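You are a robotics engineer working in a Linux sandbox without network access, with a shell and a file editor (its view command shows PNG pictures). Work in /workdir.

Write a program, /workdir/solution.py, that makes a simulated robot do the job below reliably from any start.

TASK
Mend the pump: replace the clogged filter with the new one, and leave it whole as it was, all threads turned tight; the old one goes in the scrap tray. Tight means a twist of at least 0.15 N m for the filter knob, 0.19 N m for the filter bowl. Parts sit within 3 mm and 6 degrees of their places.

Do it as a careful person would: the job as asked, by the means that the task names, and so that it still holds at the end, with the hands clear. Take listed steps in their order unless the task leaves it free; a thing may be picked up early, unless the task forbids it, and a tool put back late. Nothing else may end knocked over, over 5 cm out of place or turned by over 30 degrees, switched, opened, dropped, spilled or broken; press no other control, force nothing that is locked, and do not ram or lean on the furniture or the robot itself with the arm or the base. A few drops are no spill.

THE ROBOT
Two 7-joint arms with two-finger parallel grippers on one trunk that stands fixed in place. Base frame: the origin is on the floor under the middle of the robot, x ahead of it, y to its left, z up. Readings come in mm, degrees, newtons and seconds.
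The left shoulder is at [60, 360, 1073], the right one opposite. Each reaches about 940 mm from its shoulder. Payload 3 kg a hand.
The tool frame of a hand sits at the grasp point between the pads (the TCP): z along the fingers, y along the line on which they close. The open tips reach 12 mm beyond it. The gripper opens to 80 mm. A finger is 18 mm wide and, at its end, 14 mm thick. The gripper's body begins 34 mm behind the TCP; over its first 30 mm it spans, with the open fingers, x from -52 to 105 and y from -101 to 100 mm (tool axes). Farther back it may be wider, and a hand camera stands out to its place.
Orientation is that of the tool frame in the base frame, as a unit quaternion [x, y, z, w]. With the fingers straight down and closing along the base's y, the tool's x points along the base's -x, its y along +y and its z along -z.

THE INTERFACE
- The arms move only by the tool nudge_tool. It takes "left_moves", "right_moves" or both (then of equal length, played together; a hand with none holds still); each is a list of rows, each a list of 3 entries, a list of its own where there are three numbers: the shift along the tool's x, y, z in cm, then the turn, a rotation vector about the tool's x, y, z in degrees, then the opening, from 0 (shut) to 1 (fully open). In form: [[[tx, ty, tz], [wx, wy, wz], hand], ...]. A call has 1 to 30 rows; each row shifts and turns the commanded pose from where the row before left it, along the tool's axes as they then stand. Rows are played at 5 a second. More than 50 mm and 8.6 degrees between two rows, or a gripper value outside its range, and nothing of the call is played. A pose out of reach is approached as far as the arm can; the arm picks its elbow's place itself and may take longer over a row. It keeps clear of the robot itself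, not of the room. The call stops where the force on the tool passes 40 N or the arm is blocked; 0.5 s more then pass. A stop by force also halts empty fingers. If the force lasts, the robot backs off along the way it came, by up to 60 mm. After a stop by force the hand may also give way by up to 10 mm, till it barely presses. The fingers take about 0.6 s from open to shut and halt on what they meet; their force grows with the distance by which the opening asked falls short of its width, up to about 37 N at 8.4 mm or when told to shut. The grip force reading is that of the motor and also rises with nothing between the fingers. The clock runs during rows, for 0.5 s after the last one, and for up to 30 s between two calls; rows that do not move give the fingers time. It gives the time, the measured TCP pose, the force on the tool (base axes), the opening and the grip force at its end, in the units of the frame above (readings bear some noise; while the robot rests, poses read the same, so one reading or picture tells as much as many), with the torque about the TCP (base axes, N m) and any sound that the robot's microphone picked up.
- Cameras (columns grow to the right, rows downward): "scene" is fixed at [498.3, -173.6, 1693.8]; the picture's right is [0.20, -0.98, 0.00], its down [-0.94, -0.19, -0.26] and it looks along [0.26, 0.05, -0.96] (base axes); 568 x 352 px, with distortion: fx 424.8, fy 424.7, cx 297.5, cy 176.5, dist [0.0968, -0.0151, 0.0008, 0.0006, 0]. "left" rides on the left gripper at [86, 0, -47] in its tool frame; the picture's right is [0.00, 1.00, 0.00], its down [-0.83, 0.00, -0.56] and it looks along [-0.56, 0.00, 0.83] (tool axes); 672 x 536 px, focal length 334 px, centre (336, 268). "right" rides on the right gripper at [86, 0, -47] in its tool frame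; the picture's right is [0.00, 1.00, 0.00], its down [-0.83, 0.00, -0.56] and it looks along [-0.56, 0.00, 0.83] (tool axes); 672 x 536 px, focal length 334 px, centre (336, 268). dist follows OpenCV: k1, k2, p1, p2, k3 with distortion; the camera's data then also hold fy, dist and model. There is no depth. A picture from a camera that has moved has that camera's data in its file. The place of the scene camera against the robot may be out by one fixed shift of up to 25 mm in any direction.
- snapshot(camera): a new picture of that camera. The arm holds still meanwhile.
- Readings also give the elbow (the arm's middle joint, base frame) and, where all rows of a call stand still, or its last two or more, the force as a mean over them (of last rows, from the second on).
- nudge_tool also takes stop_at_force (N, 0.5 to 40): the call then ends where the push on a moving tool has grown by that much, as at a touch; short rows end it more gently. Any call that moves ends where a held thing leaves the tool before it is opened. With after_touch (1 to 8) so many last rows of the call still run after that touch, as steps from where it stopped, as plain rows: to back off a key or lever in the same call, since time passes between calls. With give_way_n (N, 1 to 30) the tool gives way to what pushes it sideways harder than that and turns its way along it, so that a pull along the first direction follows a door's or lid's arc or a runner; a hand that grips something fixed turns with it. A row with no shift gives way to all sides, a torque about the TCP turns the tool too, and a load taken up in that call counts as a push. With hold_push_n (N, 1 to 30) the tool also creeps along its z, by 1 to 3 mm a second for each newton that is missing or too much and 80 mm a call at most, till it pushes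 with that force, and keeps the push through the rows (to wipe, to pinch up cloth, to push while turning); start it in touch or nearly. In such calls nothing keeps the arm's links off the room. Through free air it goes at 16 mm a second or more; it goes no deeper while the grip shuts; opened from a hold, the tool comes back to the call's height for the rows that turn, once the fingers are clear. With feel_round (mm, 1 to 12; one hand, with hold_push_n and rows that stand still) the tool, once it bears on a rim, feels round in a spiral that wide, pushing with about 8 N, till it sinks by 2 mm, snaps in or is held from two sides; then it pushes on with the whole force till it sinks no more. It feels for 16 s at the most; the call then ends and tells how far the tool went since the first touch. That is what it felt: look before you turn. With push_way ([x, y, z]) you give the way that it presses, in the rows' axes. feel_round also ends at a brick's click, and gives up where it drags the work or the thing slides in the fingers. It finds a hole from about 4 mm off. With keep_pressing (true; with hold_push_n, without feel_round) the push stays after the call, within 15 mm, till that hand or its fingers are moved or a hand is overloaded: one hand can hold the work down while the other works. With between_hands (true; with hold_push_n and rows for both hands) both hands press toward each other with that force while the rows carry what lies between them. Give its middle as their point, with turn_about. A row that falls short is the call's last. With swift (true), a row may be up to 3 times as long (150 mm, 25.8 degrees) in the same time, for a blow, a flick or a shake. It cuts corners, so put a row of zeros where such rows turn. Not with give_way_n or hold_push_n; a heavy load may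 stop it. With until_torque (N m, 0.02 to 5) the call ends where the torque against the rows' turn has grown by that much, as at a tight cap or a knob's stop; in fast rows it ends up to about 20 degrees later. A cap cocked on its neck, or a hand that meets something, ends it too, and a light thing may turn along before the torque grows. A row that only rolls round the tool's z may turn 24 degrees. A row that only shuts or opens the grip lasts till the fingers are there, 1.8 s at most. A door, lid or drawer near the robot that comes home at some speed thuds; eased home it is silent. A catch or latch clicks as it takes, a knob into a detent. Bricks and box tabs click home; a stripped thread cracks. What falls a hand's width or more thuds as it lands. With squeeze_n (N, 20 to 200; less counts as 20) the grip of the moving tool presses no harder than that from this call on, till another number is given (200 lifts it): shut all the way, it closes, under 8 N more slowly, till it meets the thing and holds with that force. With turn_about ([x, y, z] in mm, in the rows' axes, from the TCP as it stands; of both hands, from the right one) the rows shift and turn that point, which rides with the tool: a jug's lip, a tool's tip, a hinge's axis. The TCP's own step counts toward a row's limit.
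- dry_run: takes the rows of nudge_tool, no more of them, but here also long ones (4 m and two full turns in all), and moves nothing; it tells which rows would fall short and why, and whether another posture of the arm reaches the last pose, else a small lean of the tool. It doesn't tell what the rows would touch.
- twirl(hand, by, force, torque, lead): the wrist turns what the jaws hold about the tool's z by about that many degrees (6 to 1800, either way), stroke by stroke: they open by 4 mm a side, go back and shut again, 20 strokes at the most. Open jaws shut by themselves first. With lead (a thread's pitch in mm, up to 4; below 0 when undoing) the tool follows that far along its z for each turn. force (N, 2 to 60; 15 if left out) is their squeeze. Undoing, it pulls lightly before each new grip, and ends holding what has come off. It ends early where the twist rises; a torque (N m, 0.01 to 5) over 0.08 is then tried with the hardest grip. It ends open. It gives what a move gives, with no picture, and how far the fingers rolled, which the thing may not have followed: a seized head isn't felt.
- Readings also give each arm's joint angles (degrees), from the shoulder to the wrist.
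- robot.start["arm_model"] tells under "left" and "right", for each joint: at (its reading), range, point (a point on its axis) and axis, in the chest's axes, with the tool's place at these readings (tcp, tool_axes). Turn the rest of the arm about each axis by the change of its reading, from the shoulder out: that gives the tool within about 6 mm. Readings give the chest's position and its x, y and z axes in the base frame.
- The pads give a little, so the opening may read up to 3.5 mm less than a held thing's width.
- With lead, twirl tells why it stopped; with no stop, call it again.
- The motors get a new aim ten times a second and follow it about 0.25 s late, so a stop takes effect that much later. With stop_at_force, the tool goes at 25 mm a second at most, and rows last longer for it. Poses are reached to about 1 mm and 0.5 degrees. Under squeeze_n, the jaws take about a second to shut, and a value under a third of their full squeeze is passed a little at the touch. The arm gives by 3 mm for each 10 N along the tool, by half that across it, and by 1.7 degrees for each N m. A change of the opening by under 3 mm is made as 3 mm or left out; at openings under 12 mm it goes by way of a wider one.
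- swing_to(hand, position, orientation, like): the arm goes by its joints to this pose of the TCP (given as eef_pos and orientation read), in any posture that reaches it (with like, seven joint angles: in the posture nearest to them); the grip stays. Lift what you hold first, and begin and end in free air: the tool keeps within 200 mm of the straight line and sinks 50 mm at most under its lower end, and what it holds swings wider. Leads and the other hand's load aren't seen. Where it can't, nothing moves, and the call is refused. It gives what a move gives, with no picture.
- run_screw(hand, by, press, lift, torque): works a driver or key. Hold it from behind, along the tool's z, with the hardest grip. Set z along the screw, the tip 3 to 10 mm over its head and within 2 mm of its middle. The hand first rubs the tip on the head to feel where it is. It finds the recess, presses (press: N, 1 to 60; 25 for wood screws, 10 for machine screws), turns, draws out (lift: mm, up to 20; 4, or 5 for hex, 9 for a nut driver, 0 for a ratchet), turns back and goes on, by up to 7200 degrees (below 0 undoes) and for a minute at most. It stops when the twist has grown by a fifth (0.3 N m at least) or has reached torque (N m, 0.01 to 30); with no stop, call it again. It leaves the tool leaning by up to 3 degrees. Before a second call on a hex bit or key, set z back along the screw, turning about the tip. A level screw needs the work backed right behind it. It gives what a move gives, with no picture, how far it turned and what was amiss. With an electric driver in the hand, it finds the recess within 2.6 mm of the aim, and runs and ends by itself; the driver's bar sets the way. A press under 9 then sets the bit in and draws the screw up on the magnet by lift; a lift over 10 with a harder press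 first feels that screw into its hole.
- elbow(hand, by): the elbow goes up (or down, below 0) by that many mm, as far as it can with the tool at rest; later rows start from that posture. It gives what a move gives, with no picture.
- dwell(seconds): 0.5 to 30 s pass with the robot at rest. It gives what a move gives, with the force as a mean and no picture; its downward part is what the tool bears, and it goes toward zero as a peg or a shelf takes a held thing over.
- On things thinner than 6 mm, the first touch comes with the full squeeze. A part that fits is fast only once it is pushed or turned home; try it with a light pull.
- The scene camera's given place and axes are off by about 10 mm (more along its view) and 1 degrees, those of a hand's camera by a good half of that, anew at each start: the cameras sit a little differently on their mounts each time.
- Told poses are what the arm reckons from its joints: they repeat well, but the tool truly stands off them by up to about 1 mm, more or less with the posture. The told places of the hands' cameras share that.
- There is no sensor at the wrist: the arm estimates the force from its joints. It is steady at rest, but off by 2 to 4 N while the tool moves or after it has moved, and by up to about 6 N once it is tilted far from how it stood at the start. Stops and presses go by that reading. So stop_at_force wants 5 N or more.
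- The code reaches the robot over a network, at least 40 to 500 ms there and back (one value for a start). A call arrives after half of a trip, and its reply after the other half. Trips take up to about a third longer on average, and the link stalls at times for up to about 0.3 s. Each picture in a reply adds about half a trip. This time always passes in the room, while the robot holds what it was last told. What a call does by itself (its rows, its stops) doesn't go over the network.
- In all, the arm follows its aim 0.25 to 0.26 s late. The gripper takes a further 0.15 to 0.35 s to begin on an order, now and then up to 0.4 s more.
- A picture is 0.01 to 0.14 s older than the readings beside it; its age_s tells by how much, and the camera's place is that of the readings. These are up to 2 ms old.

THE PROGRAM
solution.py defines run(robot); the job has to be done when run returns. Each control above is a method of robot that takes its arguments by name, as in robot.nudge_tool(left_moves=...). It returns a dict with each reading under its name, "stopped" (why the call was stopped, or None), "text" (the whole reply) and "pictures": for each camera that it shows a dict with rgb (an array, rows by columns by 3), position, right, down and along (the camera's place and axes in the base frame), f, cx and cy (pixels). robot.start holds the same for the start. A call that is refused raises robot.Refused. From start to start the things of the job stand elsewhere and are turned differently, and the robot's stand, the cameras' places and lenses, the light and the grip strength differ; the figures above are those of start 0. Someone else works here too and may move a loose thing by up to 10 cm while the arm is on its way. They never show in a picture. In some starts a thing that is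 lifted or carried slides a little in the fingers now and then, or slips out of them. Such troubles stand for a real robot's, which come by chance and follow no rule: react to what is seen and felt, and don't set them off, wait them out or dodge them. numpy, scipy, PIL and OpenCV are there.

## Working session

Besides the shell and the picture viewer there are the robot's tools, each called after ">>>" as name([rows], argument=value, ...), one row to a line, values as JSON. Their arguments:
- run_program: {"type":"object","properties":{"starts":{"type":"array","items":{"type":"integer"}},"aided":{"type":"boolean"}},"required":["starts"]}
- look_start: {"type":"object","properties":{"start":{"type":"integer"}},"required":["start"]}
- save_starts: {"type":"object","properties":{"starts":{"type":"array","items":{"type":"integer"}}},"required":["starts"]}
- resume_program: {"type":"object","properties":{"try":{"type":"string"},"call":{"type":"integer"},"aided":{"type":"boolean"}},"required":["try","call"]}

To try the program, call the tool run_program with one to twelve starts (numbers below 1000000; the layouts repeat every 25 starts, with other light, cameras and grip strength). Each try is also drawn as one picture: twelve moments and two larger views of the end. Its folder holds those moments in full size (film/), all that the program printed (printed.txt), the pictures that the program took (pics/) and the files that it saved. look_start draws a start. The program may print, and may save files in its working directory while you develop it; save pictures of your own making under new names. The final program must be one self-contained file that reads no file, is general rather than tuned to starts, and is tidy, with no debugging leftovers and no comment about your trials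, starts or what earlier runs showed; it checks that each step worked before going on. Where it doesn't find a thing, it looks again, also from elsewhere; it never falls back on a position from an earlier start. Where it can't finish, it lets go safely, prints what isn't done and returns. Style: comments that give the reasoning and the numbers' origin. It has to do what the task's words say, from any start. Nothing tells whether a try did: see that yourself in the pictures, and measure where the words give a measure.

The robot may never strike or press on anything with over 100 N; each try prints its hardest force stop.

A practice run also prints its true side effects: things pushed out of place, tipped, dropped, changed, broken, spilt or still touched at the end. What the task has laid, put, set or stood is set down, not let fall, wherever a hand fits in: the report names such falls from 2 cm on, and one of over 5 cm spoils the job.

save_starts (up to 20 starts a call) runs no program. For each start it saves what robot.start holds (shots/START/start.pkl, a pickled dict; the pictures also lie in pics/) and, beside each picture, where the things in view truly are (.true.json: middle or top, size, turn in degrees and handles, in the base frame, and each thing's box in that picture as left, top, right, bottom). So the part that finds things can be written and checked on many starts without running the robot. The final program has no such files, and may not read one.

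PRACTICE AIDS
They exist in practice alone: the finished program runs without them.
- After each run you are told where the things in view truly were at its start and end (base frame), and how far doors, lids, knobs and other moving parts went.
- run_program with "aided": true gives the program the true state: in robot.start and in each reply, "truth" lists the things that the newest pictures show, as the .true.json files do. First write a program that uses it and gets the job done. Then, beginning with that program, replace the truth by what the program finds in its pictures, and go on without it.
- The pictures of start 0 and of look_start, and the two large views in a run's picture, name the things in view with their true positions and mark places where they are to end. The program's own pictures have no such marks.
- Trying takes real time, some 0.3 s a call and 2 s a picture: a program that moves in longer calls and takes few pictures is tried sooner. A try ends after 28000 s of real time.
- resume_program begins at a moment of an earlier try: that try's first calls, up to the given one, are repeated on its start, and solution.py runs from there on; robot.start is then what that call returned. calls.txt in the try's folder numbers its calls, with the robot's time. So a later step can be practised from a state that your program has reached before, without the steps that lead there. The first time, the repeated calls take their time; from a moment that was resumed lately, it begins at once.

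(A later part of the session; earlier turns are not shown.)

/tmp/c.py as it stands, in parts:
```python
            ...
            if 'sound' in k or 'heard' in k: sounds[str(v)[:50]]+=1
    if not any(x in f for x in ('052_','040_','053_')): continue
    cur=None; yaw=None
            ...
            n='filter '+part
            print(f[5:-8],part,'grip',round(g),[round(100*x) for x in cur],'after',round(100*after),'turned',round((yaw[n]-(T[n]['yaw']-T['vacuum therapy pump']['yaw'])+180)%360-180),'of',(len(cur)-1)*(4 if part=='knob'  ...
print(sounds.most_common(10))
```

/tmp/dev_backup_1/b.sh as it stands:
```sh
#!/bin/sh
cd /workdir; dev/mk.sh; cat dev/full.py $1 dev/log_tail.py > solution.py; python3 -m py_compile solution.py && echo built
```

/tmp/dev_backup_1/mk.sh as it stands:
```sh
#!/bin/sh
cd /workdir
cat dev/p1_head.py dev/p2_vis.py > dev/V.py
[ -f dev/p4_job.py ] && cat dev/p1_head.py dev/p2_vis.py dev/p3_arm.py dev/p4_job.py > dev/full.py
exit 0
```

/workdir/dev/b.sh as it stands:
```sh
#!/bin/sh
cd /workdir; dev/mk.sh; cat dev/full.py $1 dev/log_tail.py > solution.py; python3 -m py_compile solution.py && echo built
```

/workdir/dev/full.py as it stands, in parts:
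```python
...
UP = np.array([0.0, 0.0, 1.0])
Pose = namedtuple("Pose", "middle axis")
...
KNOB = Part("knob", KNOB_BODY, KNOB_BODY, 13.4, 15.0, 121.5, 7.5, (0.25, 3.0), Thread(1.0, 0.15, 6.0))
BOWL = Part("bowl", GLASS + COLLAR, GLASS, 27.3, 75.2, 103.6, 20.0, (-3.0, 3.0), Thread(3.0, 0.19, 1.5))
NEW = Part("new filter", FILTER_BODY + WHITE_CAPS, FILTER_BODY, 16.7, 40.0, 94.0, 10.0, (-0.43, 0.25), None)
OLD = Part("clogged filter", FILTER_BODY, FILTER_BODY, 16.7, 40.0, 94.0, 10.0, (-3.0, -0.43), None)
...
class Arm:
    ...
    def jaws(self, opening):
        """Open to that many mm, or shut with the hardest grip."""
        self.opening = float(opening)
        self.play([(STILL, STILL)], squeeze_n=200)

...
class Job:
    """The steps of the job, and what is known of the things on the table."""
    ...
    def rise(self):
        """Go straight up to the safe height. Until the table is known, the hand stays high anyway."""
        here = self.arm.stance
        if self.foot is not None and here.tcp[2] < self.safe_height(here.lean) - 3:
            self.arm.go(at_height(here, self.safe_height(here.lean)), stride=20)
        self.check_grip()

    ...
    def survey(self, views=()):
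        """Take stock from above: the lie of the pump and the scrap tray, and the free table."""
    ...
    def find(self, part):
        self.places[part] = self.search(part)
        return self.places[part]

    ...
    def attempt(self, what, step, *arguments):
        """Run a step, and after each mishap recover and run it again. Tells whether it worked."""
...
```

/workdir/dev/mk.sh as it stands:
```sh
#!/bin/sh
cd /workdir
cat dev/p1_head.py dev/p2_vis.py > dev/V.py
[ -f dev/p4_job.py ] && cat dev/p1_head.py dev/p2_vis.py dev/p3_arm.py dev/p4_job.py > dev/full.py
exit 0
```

View /tmp/m.png

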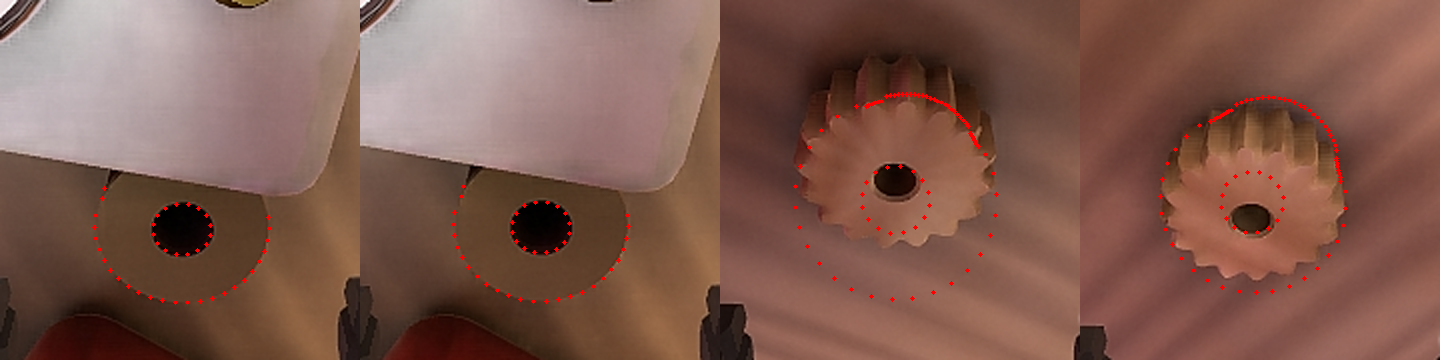

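```bash
cd /workdir; awk 'length>120{print FILENAME": "FNR": "length}' dev/full.py; dev/b.sh
```

```text
built
```

>>> run_program(starts=[3123,2618,504,100], aided=true)

```text
start 3123: the program ran to its end; ended at 871 s after 289 calls; force stops 0; side effects: none; picture: runs/059_start3123/film.png
truly, at the start (base frame, mm): vacuum therapy pump middle [765.0, -113.0, 802.0], turned -90.0 degrees; filter middle [729.0, -375.0, 764.0], turned -93.0 degrees; filter knob middle [765.0, -149.0, 861.0], turned -90.0 degrees; filter bowl middle [765.0, -149.0, 844.0], turned -90.0 degrees; clogged filter middle [765.0, -149.0, 834.0], turned -90.0 degrees; scrap top [761.0, 93.0, 744.0], turned -101.0 degrees; scrap tray middle [761.0, 93.0, 754.0], turned -101.0 degrees; spares tray middle [786.0, -348.0, 746.0], turned -93.0 degrees
truly, at the end (base frame, mm): vacuum therapy pump middle [764.0, -114.0, 802.0], turned -91.0 degrees; filter middle [764.0, -149.0, 834.0], turned -94.0 degrees; filter knob middle [764.0, -150.0, 861.0], turned 164.0 degrees; filter bowl middle [764.0, -150.0, 844.0], turned -91.0 degrees; clogged filter middle [762.0, 94.0, 764.0], turned -58.0 degrees; scrap top [761.0, 93.0, 744.0], turned -101.0 degrees; spares tray middle [786.0, -348.0, 746.0], turned -93.0 degrees
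The knob took a twist of 0.42 N m.
The bowl took a twist of 0.73 N m.
Done: the filter is changed, and knob and bowl are tight.

start 2618: the program ran to its end; ended at 885 s after 313 calls; force stops 0; side effects: none; picture: runs/059_start2618/film.png
truly, at the start (base frame, mm): vacuum therapy pump middle [684.0, -120.0, 802.0], turned -131.0 degrees; filter middle [755.0, -417.0, 764.0], turned -80.0 degrees; filter knob middle [661.0, -147.0, 861.0], turned -131.0 degrees; filter bowl middle [661.0, -147.0, 844.0], turned -131.0 degrees; clogged filter middle [661.0, -147.0, 834.0], turned -131.0 degrees; scrap top [814.0, 97.0, 744.0], turned -64.0 degrees; scrap tray middle [814.0, 97.0, 754.0], turned -64.0 degrees; spares tray middle [804.0, -378.0, 746.0], turned -80.0 degrees
truly, at the end (base frame, mm): vacuum therapy pump middle [683.0, -120.0, 802.0], turned -132.0 degrees; filter middle [660.0, -148.0, 834.0], turned -79.0 degrees; filter knob middle [660.0, -147.0, 861.0], turned 103.0 degrees; filter bowl middle [660.0, -147.0, 844.0], turned 47.0 degrees; clogged filter middle [801.0, 83.0, 764.0], turned -100.0 degrees; scrap top [814.0, 97.0, 744.0], turned -64.0 degrees; spares tray middle [804.0, -378.0, 746.0], turned -80.0 degrees
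The knob took a twist of 0.42 N m.
The bowl took a twist of 0.76 N m.
Done: the filter is changed, and knob and bowl are tight.

start 504: the program ran to its end; ended at 864 s after 312 calls; force stops 0; side effects: none; picture: runs/059_start504/film.png
truly, at the start (base frame, mm): vacuum therapy pump middle [709.0, -143.0, 802.0], turned -88.0 degrees; filter middle [733.0, -374.0, 764.0], turned -112.0 degrees; filter knob middle [711.0, -179.0, 861.0], turned -88.0 degrees; filter bowl middle [711.0, -179.0, 844.0], turned -88.0 degrees; clogged filter middle [711.0, -179.0, 834.0], turned -88.0 degrees; scrap top [808.0, 108.0, 744.0], turned -109.0 degrees
truly, at the end (base frame, mm): vacuum therapy pump middle [708.0, -144.0, 802.0], turned -88.0 degrees; filter middle [709.0, -179.0, 834.0], turned -111.0 degrees; filter knob middle [709.0, -180.0, 861.0], turned 162.0 degrees; filter bowl middle [709.0, -180.0, 844.0], turned 92.0 degrees; clogged filter middle [783.0, 105.0, 764.0], turned -86.0 degrees; scrap top [808.0, 108.0, 744.0], turned -109.0 degrees; spares tray middle [796.0, -366.0, 746.0], turned -112.0 degrees
The knob took a twist of 0.48 N m.
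The bowl took a twist of 0.62 N m.
Done: the filter is changed, and knob and bowl are tight.

start 100: the program ran to its end; ended at 859 s after 289 calls; force stops 0; side effects: none; picture: runs/059_start100/film.png
truly, at the start (base frame, mm): vacuum therapy pump middle [723.0, -131.0, 802.0], turned -118.0 degrees; filter middle [770.0, -367.0, 764.0], turned -110.0 degrees; filter knob middle [706.0, -163.0, 861.0], turned -118.0 degrees; filter bowl middle [706.0, -163.0, 844.0], turned -118.0 degrees; clogged filter middle [706.0, -163.0, 834.0], turned -118.0 degrees; scrap top [759.0, 73.0, 744.0], turned -87.0 degrees; scrap tray middle [759.0, 73.0, 754.0], turned -87.0 degrees
truly, at the end (base frame, mm): vacuum therapy pump middle [724.0, -132.0, 802.0], turned -123.0 degrees; filter middle [705.0, -163.0, 834.0], turned -113.0 degrees; filter knob middle [704.0, -163.0, 861.0], turned 130.0 degrees; filter bowl middle [704.0, -163.0, 844.0], turned 146.0 degrees; clogged filter middle [727.0, 75.0, 764.0], turned -85.0 degrees; scrap top [759.0, 73.0, 744.0], turned -87.0 degrees; spares tray middle [832.0, -357.0, 746.0], turned -110.0 degrees; scrap tray middle [759.0, 73.0, 754.0], turned -87.0 degrees
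The knob took a twist of 0.40 N m.
The bowl took a twist of 0.97 N m.
Done: the filter is changed, and knob and bowl are tight.
```

```bash
cd /workdir; sed -i "s/('052_','040_','053_')/('059_',)/; s/(4 if part=='knob' else 1.5)/(6 if part=='knob' else 1.5)/" /tmp/c.py; python3 /tmp/c.py; cat dev/full.py > solution.py; cat >> solution.py <<'E'


def run(robot):
    job = Job(robot)
    job.foot = np.array([660.9, -147.5, 740.0]); job.heading = 50; job.arm.mount[:] = [0.91, 4.47, -5.72, -0.13, -0.05, 0.04]
    job.arm.jaws(18); job.rise(); job.survey()
    job.places = {OLD: Pose(np.array([724.0, -34.0, 860.0]), UP)}
    for part in (BOWL, KNOB, NEW):
        print(part.name, job.find(part).middle.round())
    t0 = job.arm.reply["clock"]
    print(job.attempt("scrap", job.scrap), job.arm.reply["clock"] - t0)
E
```

```text
059_start100 knob grip 35 [-8, -1, 41, 49, 43] after 14 turned 12 of 24
059_start100 bowl grip 35 [18, 41, 37, 25, 44, 46, 70, 110, 104, 113] after 8 turned 7 of 13.5
059_start2618 knob grip 38 [5, 28, 33, 38, 23, 20, 8, -7, 40, 55, 40, 35] after -8 turned 25 of 66
059_start2618 bowl grip 36 [-3, 29, 37, 33, 35, 36, 35, 32, 25, 27, 74, 48, 81] after -1 turned 13 of 18.0
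059_start3123 knob grip 36 [-2, 24, 34, 43, 42, 52] after 4 turned 22 of 30
059_start3123 bowl grip 35 [-14, 12, 14, 16, 23, 33, 33, 33, 37, 40, 48, 89, 69] after 6 turned 14 of 18.0
059_start504 knob grip 30 [17, 40, 36, 45, 57, 44, 50, 44, 33, 26, 8, 45, 58, 23, 23, 13] after 0 turned 23 of 90
059_start504 bowl grip 30 [1, 31, 28, 30, 30, 32, 35, 32, 67, 64, 56] after 2 turned 10 of 15.0
[('thud', 18), ('thud, thud', 1)]
```

>>> resume_program(try="058_start2618", call=122)

```text
start 2618: the program ran to its end; ended at 466 s after 52 calls; force stops 0; side effects: none; picture: runs/060_start2618/film.png
truly, at the start (base frame, mm): vacuum therapy pump middle [684.0, -120.0, 802.0], turned -131.0 degrees; filter middle [755.0, -417.0, 764.0], turned -80.0 degrees; filter knob middle [661.0, -147.0, 861.0], turned -131.0 degrees; filter bowl middle [661.0, -147.0, 844.0], turned -131.0 degrees; clogged filter middle [661.0, -147.0, 834.0], turned -131.0 degrees; scrap top [814.0, 97.0, 744.0], turned -64.0 degrees; scrap tray middle [814.0, 97.0, 754.0], turned -64.0 degrees; spares tray middle [804.0, -378.0, 746.0], turned -80.0 degrees
truly, at the end (base frame, mm): vacuum therapy pump middle [684.0, -121.0, 802.0], turned -131.0 degrees; filter middle [755.0, -417.0, 764.0], turned -80.0 degrees; filter knob middle [629.0, -361.0, 747.0], turned 160.0 degrees; filter bowl middle [750.0, -261.0, 777.0], turned 49.0 degrees; clogged filter middle [806.0, 84.0, 764.0], turned 87.0 degrees; scrap top [814.0, 97.0, 744.0], turned -64.0 degrees; scrap tray middle [814.0, 97.0, 754.0], turned -64.0 degrees; leaflet middle [1078.0, -146.0, 873.0], turned -82.0 degrees
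bowl [ 750. -262.  779.]
knob [ 629. -361.  749.]
new filter [ 760. -422.  760.]
True 46.80000000000001
```

```bash
cd /workdir; dev/mk.sh; cp dev/full.py solution.py; cp solution.py dev/final_v3.py; python3 -m py_compile solution.py; md5sum solution.py; wc -l solution.py; grep -n "FIRM\|_INJECT\|pickle\|truth" solution.py; sed -n 1,80p solution.py
```

```text
ac3ca6e803b3fbf994027450b5631059  solution.py
1368 solution.py
"""Change the filter of the vacuum pump.

Bowl off, knob off, clogged filter into the scrap tray, new filter on, knob on and tight,
bowl on and tight. The right hand does the work and its camera does the seeing.

Every part is round about one axis, so it is found by the outline that a few circles would
show, and its pose is just a middle and an axis. Each step begins by looking where its part
is and ends by checking the result; after a slip, or when a thing was moved, it is run again.

Units are mm, degrees, N and N m, in the base frame unless a comment says otherwise.
"""
from collections import namedtuple
from contextlib import suppress
from itertools import cycle, product

import cv2
import numpy as np
from scipy.ndimage import maximum_filter1d
from scipy.optimize import least_squares
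from scipy.spatial.transform import Rotation

UP = np.array([0.0, 0.0, 1.0])

Pose = namedtuple("Pose", "middle axis")
# An edge of a round body that reaches from low to high along the axis, sampled at count points.
Curve = namedtuple("Curve", "kind radius low high key count")
Thread = namedtuple("Thread", "pitch tight stride")
Part = namedtuple("Part", "name shape mounted_shape radius height seat grip blueness thread")


class Mishap(Exception):
    """Something went other than planned. The step may still work when it is run again."""


# ---------------------------------------------------------------- the things of the job
# The sizes and colours are those of this make of pump and its trays, as the hand's camera
# shows them from close by. Where the things stand, and how high the table is, is found anew.

# A key weighs the step in red, green and blue from outside an edge to inside it.
DARK, PALE, BLUE, ANY = (-1 / 3,) * 3, (1 / 3,) * 3, (-1.0, 0.0, 0.6), (0.0,) * 3
BLACK = (-1 / 8,) * 3  # black on white: only a very strong step counts in full

# The edges that this pump's parts show (see contour), heights counted from a part's middle.
KNOB_BODY = (Curve("low", 13.5, -3.1, 6.1, BLUE, 24), Curve("high", 13.5, -3.1, 6.1, BLUE, 24),
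             Curve("side", 13.7, -3.1, 6.1, BLUE, 8), Curve("bore", 3.1, -7.5, 7.2, (0, 0, -1), 12))
FILTER_BODY = (Curve("low", 17.0, -19.7, 19.7, ANY, 24), Curve("high", 17.0, -19.7, 19.7, ANY, 24),
               Curve("side", 16.5, -17.0, 17.0, ANY, 16), Curve("bore", 5.7, -19.7, 19.7, DARK, 16))
WHITE_CAPS = (Curve("lip", 17.0, -17.0, 17.0, PALE, 16), Curve("low", 17.0, -17.0, 17.0, ANY, 12))
GLASS = (Curve("side", 26.7, -25.4, 30.0, ANY, 20), Curve("high", 26.6, -25.4, 34.0, ANY, 28))
COLLAR = (Curve("low", 27.4, -36.9, -25.6, DARK, 40), Curve("high", 27.5, -36.9, -25.6, DARK, 16),
          Curve("through", 23.8, -36.9, -25.6, PALE, 24))

# seat: height of the middle over the table when the part is in its place on the pump.
# grip: the TCP goes this far above the middle, which keeps the fingertips (12 beyond the TCP)
#       off what lies under the part and the palm (34 behind it) off its top.
# blueness: the range of its colour (see blueness), split midway between the blue knob (0.7),
#       the white filter (-0.2) and the brown one (-0.7); it alone tells the two filters apart.
# thread: the pitch, the twist that the task calls tight, and the turn between two readings
#       of the twist, which is small for the bowl because it comes home hard.
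KNOB = Part("knob", KNOB_BODY, KNOB_BODY, 13.4, 15.0, 121.5, 7.5, (0.25, 3.0), Thread(1.0, 0.15, 6.0))
BOWL = Part("bowl", GLASS + COLLAR, GLASS, 27.3, 75.2, 103.6, 20.0, (-3.0, 3.0), Thread(3.0, 0.19, 1.5))
NEW = Part("new filter", FILTER_BODY + WHITE_CAPS, FILTER_BODY, 16.7, 40.0, 94.0, 10.0, (-0.43, 0.25), None)
OLD = Part("clogged filter", FILTER_BODY, FILTER_BODY, 16.7, 40.0, 94.0, 10.0, (-3.0, -0.43), None)
THREAD_LENGTH = 6.0  # both threaded parts stand this much higher when they just rest on their threads

# The pump is placed by the foot of its stem: the point of the filter's axis at table height.
FLANGE = (Curve("low", 30.4, 62.1, 67.0, BLACK, 48),)
WHOLE_STEM = FLANGE + tuple(c._replace(low=c.low + KNOB.seat, high=c.high + KNOB.seat) for c in KNOB_BODY)
PUMP_TOP = 60.0
PUMP_SHORT, PUMP_LONG = 55.0, 126.0  # from the stem to three sides of the case, and to the gauge's side
# What stands on the case, as x (toward the gauge), y, radius and top: flange, spigot, stem, gauge, hose barb.
POSTS = ((0, 0, 30.4, 67), (0, 0, 24, 74), (0, 0, 5, 124), (88, -13, 21, 68), (88, 32, 5, 77))
SCRAP_SIZE, SCRAP_RIM, TRAY_FLOOR = (130.0, 150.0), 28.0, 4.0  # the red tray's sides and height; a tray's floor


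# ---------------------------------------------------------------- geometry

def unit(v):
    v = np.asarray(v, float)
    return v / np.maximum(np.linalg.norm(v, axis=-1, keepdims=True), 1e-9)
```

>>> run_program(starts=[4024,4123,4218,4303,4409,4512,4615,4701,4816,4921,5007,5110], aided=false)

```text
start 4024: the program ran to its end; ended at 953 s after 320 calls; force stops 0; side effects: none; picture: runs/061_start4024/film.png
truly, at the start (base frame, mm): vacuum therapy pump middle [810.0, -133.0, 802.0], turned -114.0 degrees; filter middle [792.0, -389.0, 764.0], turned -79.0 degrees; filter knob middle [795.0, -166.0, 861.0], turned -114.0 degrees; filter bowl middle [795.0, -166.0, 844.0], turned -114.0 degrees; clogged filter middle [795.0, -166.0, 834.0], turned -114.0 degrees; scrap top [772.0, 79.0, 744.0], turned -82.0 degrees
truly, at the end (base frame, mm): vacuum therapy pump middle [810.0, -134.0, 802.0], turned -114.0 degrees; filter middle [795.0, -167.0, 834.0], turned -78.0 degrees; filter knob middle [795.0, -167.0, 861.0], turned -61.0 degrees; filter bowl middle [795.0, -167.0, 844.0], turned 64.0 degrees; clogged filter middle [757.0, 80.0, 764.0], turned -112.0 degrees; scrap top [772.0, 79.0, 744.0], turned -82.0 degrees; spares tray middle [840.0, -350.0, 746.0], turned -79.0 degrees
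The knob took a twist of 0.47 N m.
The bowl took a twist of 0.58 N m.
Done: the filter is changed, and knob and bowl are tight.

start 4123: the program ran to its end; ended at 883 s after 312 calls; force stops 0; side effects: none; picture: runs/061_start4123/film.png
truly, at the start (base frame, mm): vacuum therapy pump middle [765.0, -113.0, 802.0], turned -90.0 degrees; filter middle [729.0, -375.0, 764.0], turned -93.0 degrees; filter knob middle [765.0, -149.0, 861.0], turned -90.0 degrees; filter bowl middle [765.0, -149.0, 844.0], turned -90.0 degrees; clogged filter middle [765.0, -149.0, 834.0], turned -90.0 degrees; scrap top [761.0, 93.0, 744.0], turned -101.0 degrees; scrap tray middle [761.0, 93.0, 754.0], turned -101.0 degrees
truly, at the end (base frame, mm): vacuum therapy pump middle [764.0, -114.0, 802.0], turned -90.0 degrees; filter middle [764.0, -150.0, 834.0], turned -93.0 degrees; filter knob middle [764.0, -150.0, 861.0], turned 165.0 degrees; filter bowl middle [764.0, -150.0, 844.0], turned -40.0 degrees; clogged filter middle [762.0, 94.0, 764.0], turned -57.0 degrees; scrap top [761.0, 93.0, 744.0], turned -101.0 degrees; spares tray middle [786.0, -348.0, 746.0], turned -93.0 degrees
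The knob took a twist of 0.45 N m.
The bowl took a twist of 0.62 N m.
Done: the filter is changed, and knob and bowl are tight.

start 4218: the program ran to its end; ended at 902 s after 329 calls; force stops 0; side effects: none; picture: runs/061_start4218/film.png
truly, at the start (base frame, mm): vacuum therapy pump middle [684.0, -120.0, 802.0], turned -131.0 degrees; filter middle [755.0, -417.0, 764.0], turned -80.0 degrees; filter knob middle [661.0, -147.0, 861.0], turned -131.0 degrees; filter bowl middle [661.0, -147.0, 844.0], turned -131.0 degrees; clogged filter middle [661.0, -147.0, 834.0], turned -131.0 degrees; scrap top [814.0, 97.0, 744.0], turned -64.0 degrees; spares tray middle [804.0, -378.0, 746.0], turned -80.0 degrees
truly, at the end (base frame, mm): vacuum therapy pump middle [684.0, -120.0, 802.0], turned -132.0 degrees; filter middle [660.0, -147.0, 834.0], turned -80.0 degrees; filter knob middle [660.0, -147.0, 861.0], turned 143.0 degrees; filter bowl middle [660.0, -147.0, 844.0], turned 47.0 degrees; clogged filter middle [802.0, 85.0, 764.0], turned -108.0 degrees; scrap top [814.0, 97.0, 744.0], turned -64.0 degrees; spares tray middle [804.0, -378.0, 746.0], turned -80.0 degrees
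Trying to put the clogged filter in the scrap tray: it slipped out of the fingers.
The knob took a twist of 0.49 N m.
The bowl took a twist of 0.59 N m.
Done: the filter is changed, and knob and bowl are tight.

start 4303: the program ran to its end; ended at 939 s after 311 calls; force stops 0; side effects: none; picture: runs/061_start4303/film.png
truly, at the start (base frame, mm): vacuum therapy pump middle [832.0, -134.0, 802.0], turned -78.0 degrees; filter middle [774.0, -394.0, 764.0], turned -88.0 degrees; filter knob middle [840.0, -170.0, 861.0], turned -78.0 degrees; filter bowl middle [840.0, -170.0, 844.0], turned -78.0 degrees; clogged filter middle [840.0, -170.0, 834.0], turned -78.0 degrees; scrap top [773.0, 108.0, 744.0], turned -112.0 degrees
truly, at the end (base frame, mm): vacuum therapy pump middle [830.0, -137.0, 802.0], turned -83.0 degrees; filter middle [834.0, -172.0, 834.0], turned -92.0 degrees; filter knob middle [834.0, -172.0, 861.0], turned 154.0 degrees; filter bowl middle [834.0, -172.0, 844.0], turned 96.0 degrees; clogged filter middle [780.0, 106.0, 764.0], turned -76.0 degrees; scrap top [773.0, 108.0, 744.0], turned -112.0 degrees; spares tray middle [827.0, -361.0, 746.0], turned -88.0 degrees
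The knob took a twist of 0.34 N m.
The bowl took a twist of 0.94 N m.
Done: the filter is changed, and knob and bowl are tight.

start 4409: the program ran to its end; ended at 886 s after 295 calls; force stops 0; side effects: none; picture: runs/061_start4409/film.png
truly, at the start (base frame, mm): vacuum therapy pump middle [735.0, -146.0, 802.0], turned -80.0 degrees; filter middle [747.0, -383.0, 764.0], turned -107.0 degrees; filter knob middle [741.0, -182.0, 861.0], turned -80.0 degrees; filter bowl middle [741.0, -182.0, 844.0], turned -80.0 degrees; clogged filter middle [741.0, -182.0, 834.0], turned -80.0 degrees; scrap top [828.0, 104.0, 744.0], turned -69.0 degrees
truly, at the end (base frame, mm): vacuum therapy pump middle [737.0, -146.0, 802.0], turned -84.0 degrees; filter middle [740.0, -181.0, 834.0], turned -111.0 degrees; filter knob middle [741.0, -182.0, 861.0], turned 168.0 degrees; filter bowl middle [741.0, -182.0, 844.0], turned 96.0 degrees; clogged filter middle [799.0, 90.0, 764.0], turned -48.0 degrees; scrap top [828.0, 104.0, 744.0], turned -69.0 degrees; spares tray middle [808.0, -370.0, 746.0], turned -107.0 degrees
The knob took a twist of 0.47 N m.
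The bowl took a twist of 0.96 N m.
Done: the filter is changed, and knob and bowl are tight.

start 4512: the program ran to its end; ended at 868 s after 324 calls; force stops 0; side effects: none; picture: runs/061_start4512/film.png
truly, at the start (base frame, mm): vacuum therapy pump middle [819.0, -127.0, 802.0], turned -73.0 degrees; filter middle [739.0, -392.0, 764.0], turned -107.0 degrees; filter knob middle [829.0, -161.0, 861.0], turned -73.0 degrees; filter bowl middle [829.0, -161.0, 844.0], turned -73.0 degrees; clogged filter middle [829.0, -161.0, 834.0], turned -73.0 degrees; scrap top [827.0, 110.0, 744.0], turned -102.0 degrees
truly, at the end (base frame, mm): vacuum therapy pump middle [819.0, -126.0, 802.0], turned -78.0 degrees; filter middle [826.0, -161.0, 834.0], turned -112.0 degrees; filter knob middle [827.0, -161.0, 861.0], turned 150.0 degrees; filter bowl middle [827.0, -161.0, 844.0], turned 99.0 degrees; clogged filter middle [800.0, 97.0, 764.0], turned -41.0 degrees; scrap top [827.0, 110.0, 744.0], turned -102.0 degrees; spares tray middle [800.0, -379.0, 746.0], turned -107.0 degrees
The knob took a twist of 0.37 N m.
The bowl took a twist of 0.99 N m.
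Done: the filter is changed, and knob and bowl are tight.

start 4615: the program ran to its end; ended at 836 s after 315 calls; force stops 0; side effects: none; picture: runs/061_start4615/film.png
truly, at the start (base frame, mm): vacuum therapy pump middle [656.0, -222.0, 802.0], turned -121.0 degrees; filter middle [750.0, -498.0, 764.0], turned -101.0 degrees; filter knob middle [637.0, -252.0, 861.0], turned -121.0 degrees; filter bowl middle [637.0, -252.0, 844.0], turned -121.0 degrees; clogged filter middle [637.0, -252.0, 834.0], turned -121.0 degrees; scrap top [838.0, -17.0, 744.0], turned -95.0 degrees
truly, at the end (base frame, mm): vacuum therapy pump middle [654.0, -222.0, 802.0], turned -123.0 degrees; filter middle [635.0, -252.0, 834.0], turned -103.0 degrees; filter knob middle [634.0, -252.0, 861.0], turned -87.0 degrees; filter bowl middle [634.0, -252.0, 844.0], turned 54.0 degrees; clogged filter middle [809.0, -18.0, 764.0], turned -127.0 degrees; scrap top [838.0, -17.0, 744.0], turned -95.0 degrees; scrap tray middle [838.0, -17.0, 754.0], turned -95.0 degrees
The knob took a twist of 0.37 N m.
The bowl took a twist of 1.01 N m.
Done: the filter is changed, and knob and bowl are tight.

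start 4701: the program ran to its end; ended at 963 s after 316 calls; force stops 0; side effects: none; picture: runs/061_start4701/film.png
truly, at the start (base frame, mm): vacuum therapy pump middle [720.0, -186.0, 802.0], turned -106.0 degrees; filter middle [816.0, -446.0, 764.0], turned -103.0 degrees; filter knob middle [710.0, -221.0, 861.0], turned -106.0 degrees; filter bowl middle [710.0, -221.0, 844.0], turned -106.0 degrees; clogged filter middle [710.0, -221.0, 834.0], turned -106.0 degrees; scrap top [842.0, 23.0, 744.0], turned -89.0 degrees
truly, at the end (base frame, mm): vacuum therapy pump middle [720.0, -189.0, 802.0], turned -110.0 degrees; filter middle [707.0, -223.0, 834.0], turned -117.0 degrees; filter knob middle [707.0, -222.0, 861.0], turned 130.0 degrees; filter bowl middle [707.0, -222.0, 844.0], turned -62.0 degrees; clogged filter middle [830.0, 27.0, 764.0], turned -76.0 degrees; scrap top [842.0, 23.0, 744.0], turned -89.0 degrees
The knob took a twist of 0.60 N m.
The bowl took a twist of 0.60 N m.
Done: the filter is changed, and knob and bowl are tight.

start 4816: the program ran to its end; ended at 960 s after 315 calls; force stops 0; side effects: none; picture: runs/061_start4816/film.png
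truly, at the start (base frame, mm): vacuum therapy pump middle [716.0, -137.0, 802.0], turned -31.0 degrees; filter middle [736.0, -423.0, 764.0], turned -82.0 degrees; filter knob middle [747.0, -156.0, 861.0], turned -31.0 degrees; filter bowl middle [747.0, -156.0, 844.0], turned -31.0 degrees; clogged filter middle [747.0, -156.0, 834.0], turned -31.0 degrees; scrap top [776.0, 70.0, 744.0], turned -91.0 degrees; spares tray middle [786.0, -386.0, 746.0], turned -82.0 degrees; scrap tray middle [776.0, 70.0, 754.0], turned -91.0 degrees
truly, at the end (base frame, mm): vacuum therapy pump middle [717.0, -136.0, 802.0], turned -35.0 degrees; filter middle [747.0, -156.0, 834.0], turned -85.0 degrees; filter knob middle [746.0, -157.0, 861.0], turned -144.0 degrees; filter bowl middle [746.0, -157.0, 844.0], turned 142.0 degrees; clogged filter middle [762.0, 70.0, 764.0], turned -31.0 degrees; scrap top [776.0, 70.0, 744.0], turned -91.0 degrees; spares tray middle [786.0, -386.0, 746.0], turned -82.0 degrees; scrap tray middle [776.0, 70.0, 754.0], turned -91.0 degrees
The knob took a twist of 0.43 N m.
The bowl took a twist of 1.01 N m.
Done: the filter is changed, and knob and bowl are tight.

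start 4921: the program ran to its end; ended at 922 s after 293 calls; force stops 0; side effects: none; picture: runs/061_start4921/film.png
truly, at the start (base frame, mm): vacuum therapy pump middle [756.0, -142.0, 802.0], turned -106.0 degrees; filter middle [759.0, -407.0, 764.0], turned -73.0 degrees; filter knob middle [746.0, -177.0, 861.0], turned -106.0 degrees; filter bowl middle [746.0, -177.0, 844.0], turned -106.0 degrees; clogged filter middle [746.0, -177.0, 834.0], turned -106.0 degrees; scrap top [801.0, 88.0, 744.0], turned -66.0 degrees; scrap tray middle [801.0, 88.0, 754.0], turned -66.0 degrees
truly, at the end (base frame, mm): vacuum therapy pump middle [756.0, -143.0, 802.0], turned -109.0 degrees; filter middle [745.0, -177.0, 834.0], turned -75.0 degrees; filter knob middle [745.0, -177.0, 861.0], turned 148.0 degrees; filter bowl middle [745.0, -177.0, 844.0], turned 71.0 degrees; clogged filter middle [771.0, 72.0, 764.0], turned -105.0 degrees; scrap top [801.0, 88.0, 744.0], turned -66.0 degrees; spares tray middle [803.0, -363.0, 746.0], turned -73.0 degrees
The knob took a twist of 0.41 N m.
The bowl took a twist of 1.04 N m.
Done: the filter is changed, and knob and bowl are tight.

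start 5007: the program ran to its end; ended at 1002 s after 320 calls; force stops 0; side effects: none; picture: runs/061_start5007/film.png
truly, at the start (base frame, mm): vacuum therapy pump middle [739.0, -127.0, 802.0], turned -38.0 degrees; filter middle [737.0, -385.0, 764.0], turned -115.0 degrees; filter knob middle [767.0, -149.0, 861.0], turned -38.0 degrees; filter bowl middle [767.0, -149.0, 844.0], turned -38.0 degrees; clogged filter middle [767.0, -149.0, 834.0], turned -38.0 degrees; scrap top [785.0, 83.0, 744.0], turned -95.0 degrees; scrap tray middle [785.0, 83.0, 754.0], turned -95.0 degrees; spares tray middle [799.0, -381.0, 746.0], turned -115.0 degrees
truly, at the end (base frame, mm): vacuum therapy pump middle [741.0, -128.0, 802.0], turned -40.0 degrees; filter middle [768.0, -150.0, 834.0], turned -117.0 degrees; filter knob middle [769.0, -150.0, 861.0], turned -139.0 degrees; filter bowl middle [769.0, -150.0, 844.0], turned 10.0 degrees; clogged filter middle [756.0, 83.0, 764.0], turned -34.0 degrees; scrap top [785.0, 83.0, 744.0], turned -95.0 degrees; spares tray middle [799.0, -381.0, 746.0], turned -115.0 degrees
The knob took a twist of 0.50 N m.
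The bowl took a twist of 1.03 N m.
Done: the filter is changed, and knob and bowl are tight.

start 5110: the program ran to its end; ended at 984 s after 361 calls; force stops 0; side effects: none; picture: runs/061_start5110/film.png
truly, at the start (base frame, mm): vacuum therapy pump middle [736.0, -223.0, 802.0], turned -113.0 degrees; filter middle [738.0, -507.0, 764.0], turned -94.0 degrees; filter knob middle [722.0, -256.0, 861.0], turned -113.0 degrees; filter bowl middle [722.0, -256.0, 844.0], turned -113.0 degrees; clogged filter middle [722.0, -256.0, 834.0], turned -113.0 degrees; scrap top [744.0, 9.0, 744.0], turned -103.0 degrees; scrap tray middle [744.0, 9.0, 754.0], turned -103.0 degrees
truly, at the end (base frame, mm): vacuum therapy pump middle [736.0, -224.0, 802.0], turned -114.0 degrees; filter middle [722.0, -256.0, 834.0], turned -95.0 degrees; filter knob middle [722.0, -257.0, 861.0], turned 134.0 degrees; filter bowl middle [722.0, -257.0, 844.0], turned 66.0 degrees; clogged filter middle [742.0, 9.0, 764.0], turned -115.0 degrees; scrap top [744.0, 9.0, 744.0], turned -103.0 degrees; scrap tray middle [744.0, 9.0, 754.0], turned -103.0 degrees
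Trying to screw the knob on tight: the knob does not get tight.
The knob took a twist of 0.33 N m.
The bowl took a twist of 0.77 N m.
Done: the filter is changed, and knob and bowl are tight.
```

```bash
cd /workdir && md5sum solution.py dev/final_v3.py && python -m py_compile solution.py && wc -l solution.py && ls runs | tail -14 && ls runs/061_start4218
```

```text
ac3ca6e803b3fbf994027450b5631059  solution.py
ac3ca6e803b3fbf994027450b5631059  dev/final_v3.py
1368 solution.py
059_start504
060_start2618
061_start4024
061_start4123
061_start4218
061_start4303
061_start4409
061_start4512
061_start4615
061_start4701
061_start4816
061_start4921
061_start5007
061_start5110
calls.txt
film
film.png
pics
printed.txt
solution.py
```

View /workdir/runs/061_start4218/film.png

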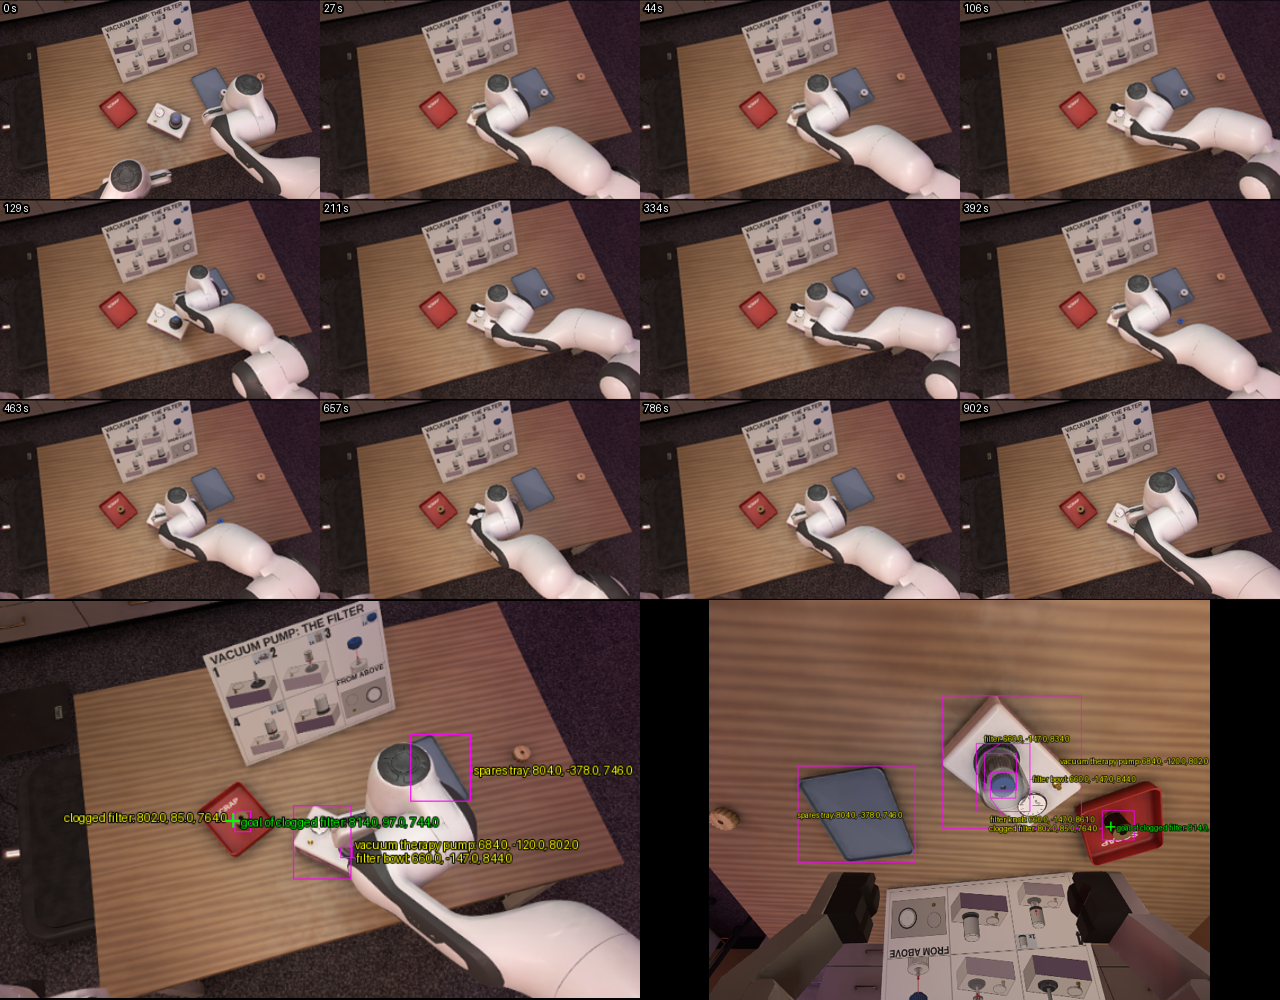

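```bash
cd /workdir && md5sum runs/061_*/solution.py | awk '{print $1}' | sort | uniq -c; for d in runs/061_*; do echo "== $d"; cat $d/printed.txt | cut -c1-200; done; grep -n -i -E "truth|open\(|pickle|imwrite|imread|\.save\(" solution.py
```

```text
     12 ac3ca6e803b3fbf994027450b5631059
== runs/061_start4024
The knob took a twist of 0.47 N m.
The bowl took a twist of 0.58 N m.
Done: the filter is changed, and knob and bowl are tight.
== runs/061_start4123
The knob took a twist of 0.45 N m.
The bowl took a twist of 0.62 N m.
Done: the filter is changed, and knob and bowl are tight.
== runs/061_start4218
Trying to put the clogged filter in the scrap tray: it slipped out of the fingers.
The knob took a twist of 0.49 N m.
The bowl took a twist of 0.59 N m.
Done: the filter is changed, and knob and bowl are tight.
== runs/061_start4303
The knob took a twist of 0.34 N m.
The bowl took a twist of 0.94 N m.
Done: the filter is changed, and knob and bowl are tight.
== runs/061_start4409
The knob took a twist of 0.47 N m.
The bowl took a twist of 0.96 N m.
Done: the filter is changed, and knob and bowl are tight.
== runs/061_start4512
The knob took a twist of 0.37 N m.
The bowl took a twist of 0.99 N m.
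Done: the filter is changed, and knob and bowl are tight.
== runs/061_start4615
The knob took a twist of 0.37 N m.
The bowl took a twist of 1.01 N m.
Done: the filter is changed, and knob and bowl are tight.
== runs/061_start4701
The knob took a twist of 0.60 N m.
The bowl took a twist of 0.60 N m.
Done: the filter is changed, and knob and bowl are tight.
== runs/061_start4816
The knob took a twist of 0.43 N m.
The bowl took a twist of 1.01 N m.
Done: the filter is changed, and knob and bowl are tight.
== runs/061_start4921
The knob took a twist of 0.41 N m.
The bowl took a twist of 1.04 N m.
Done: the filter is changed, and knob and bowl are tight.
== runs/061_start5007
The knob took a twist of 0.50 N m.
The bowl took a twist of 1.03 N m.
Done: the filter is changed, and knob and bowl are tight.
== runs/061_start5110
Trying to screw the knob on tight: the knob does not get tight.
The knob took a twist of 0.33 N m.
The bowl took a twist of 0.77 N m.
Done: the filter is changed, and knob and bowl are tight.
```

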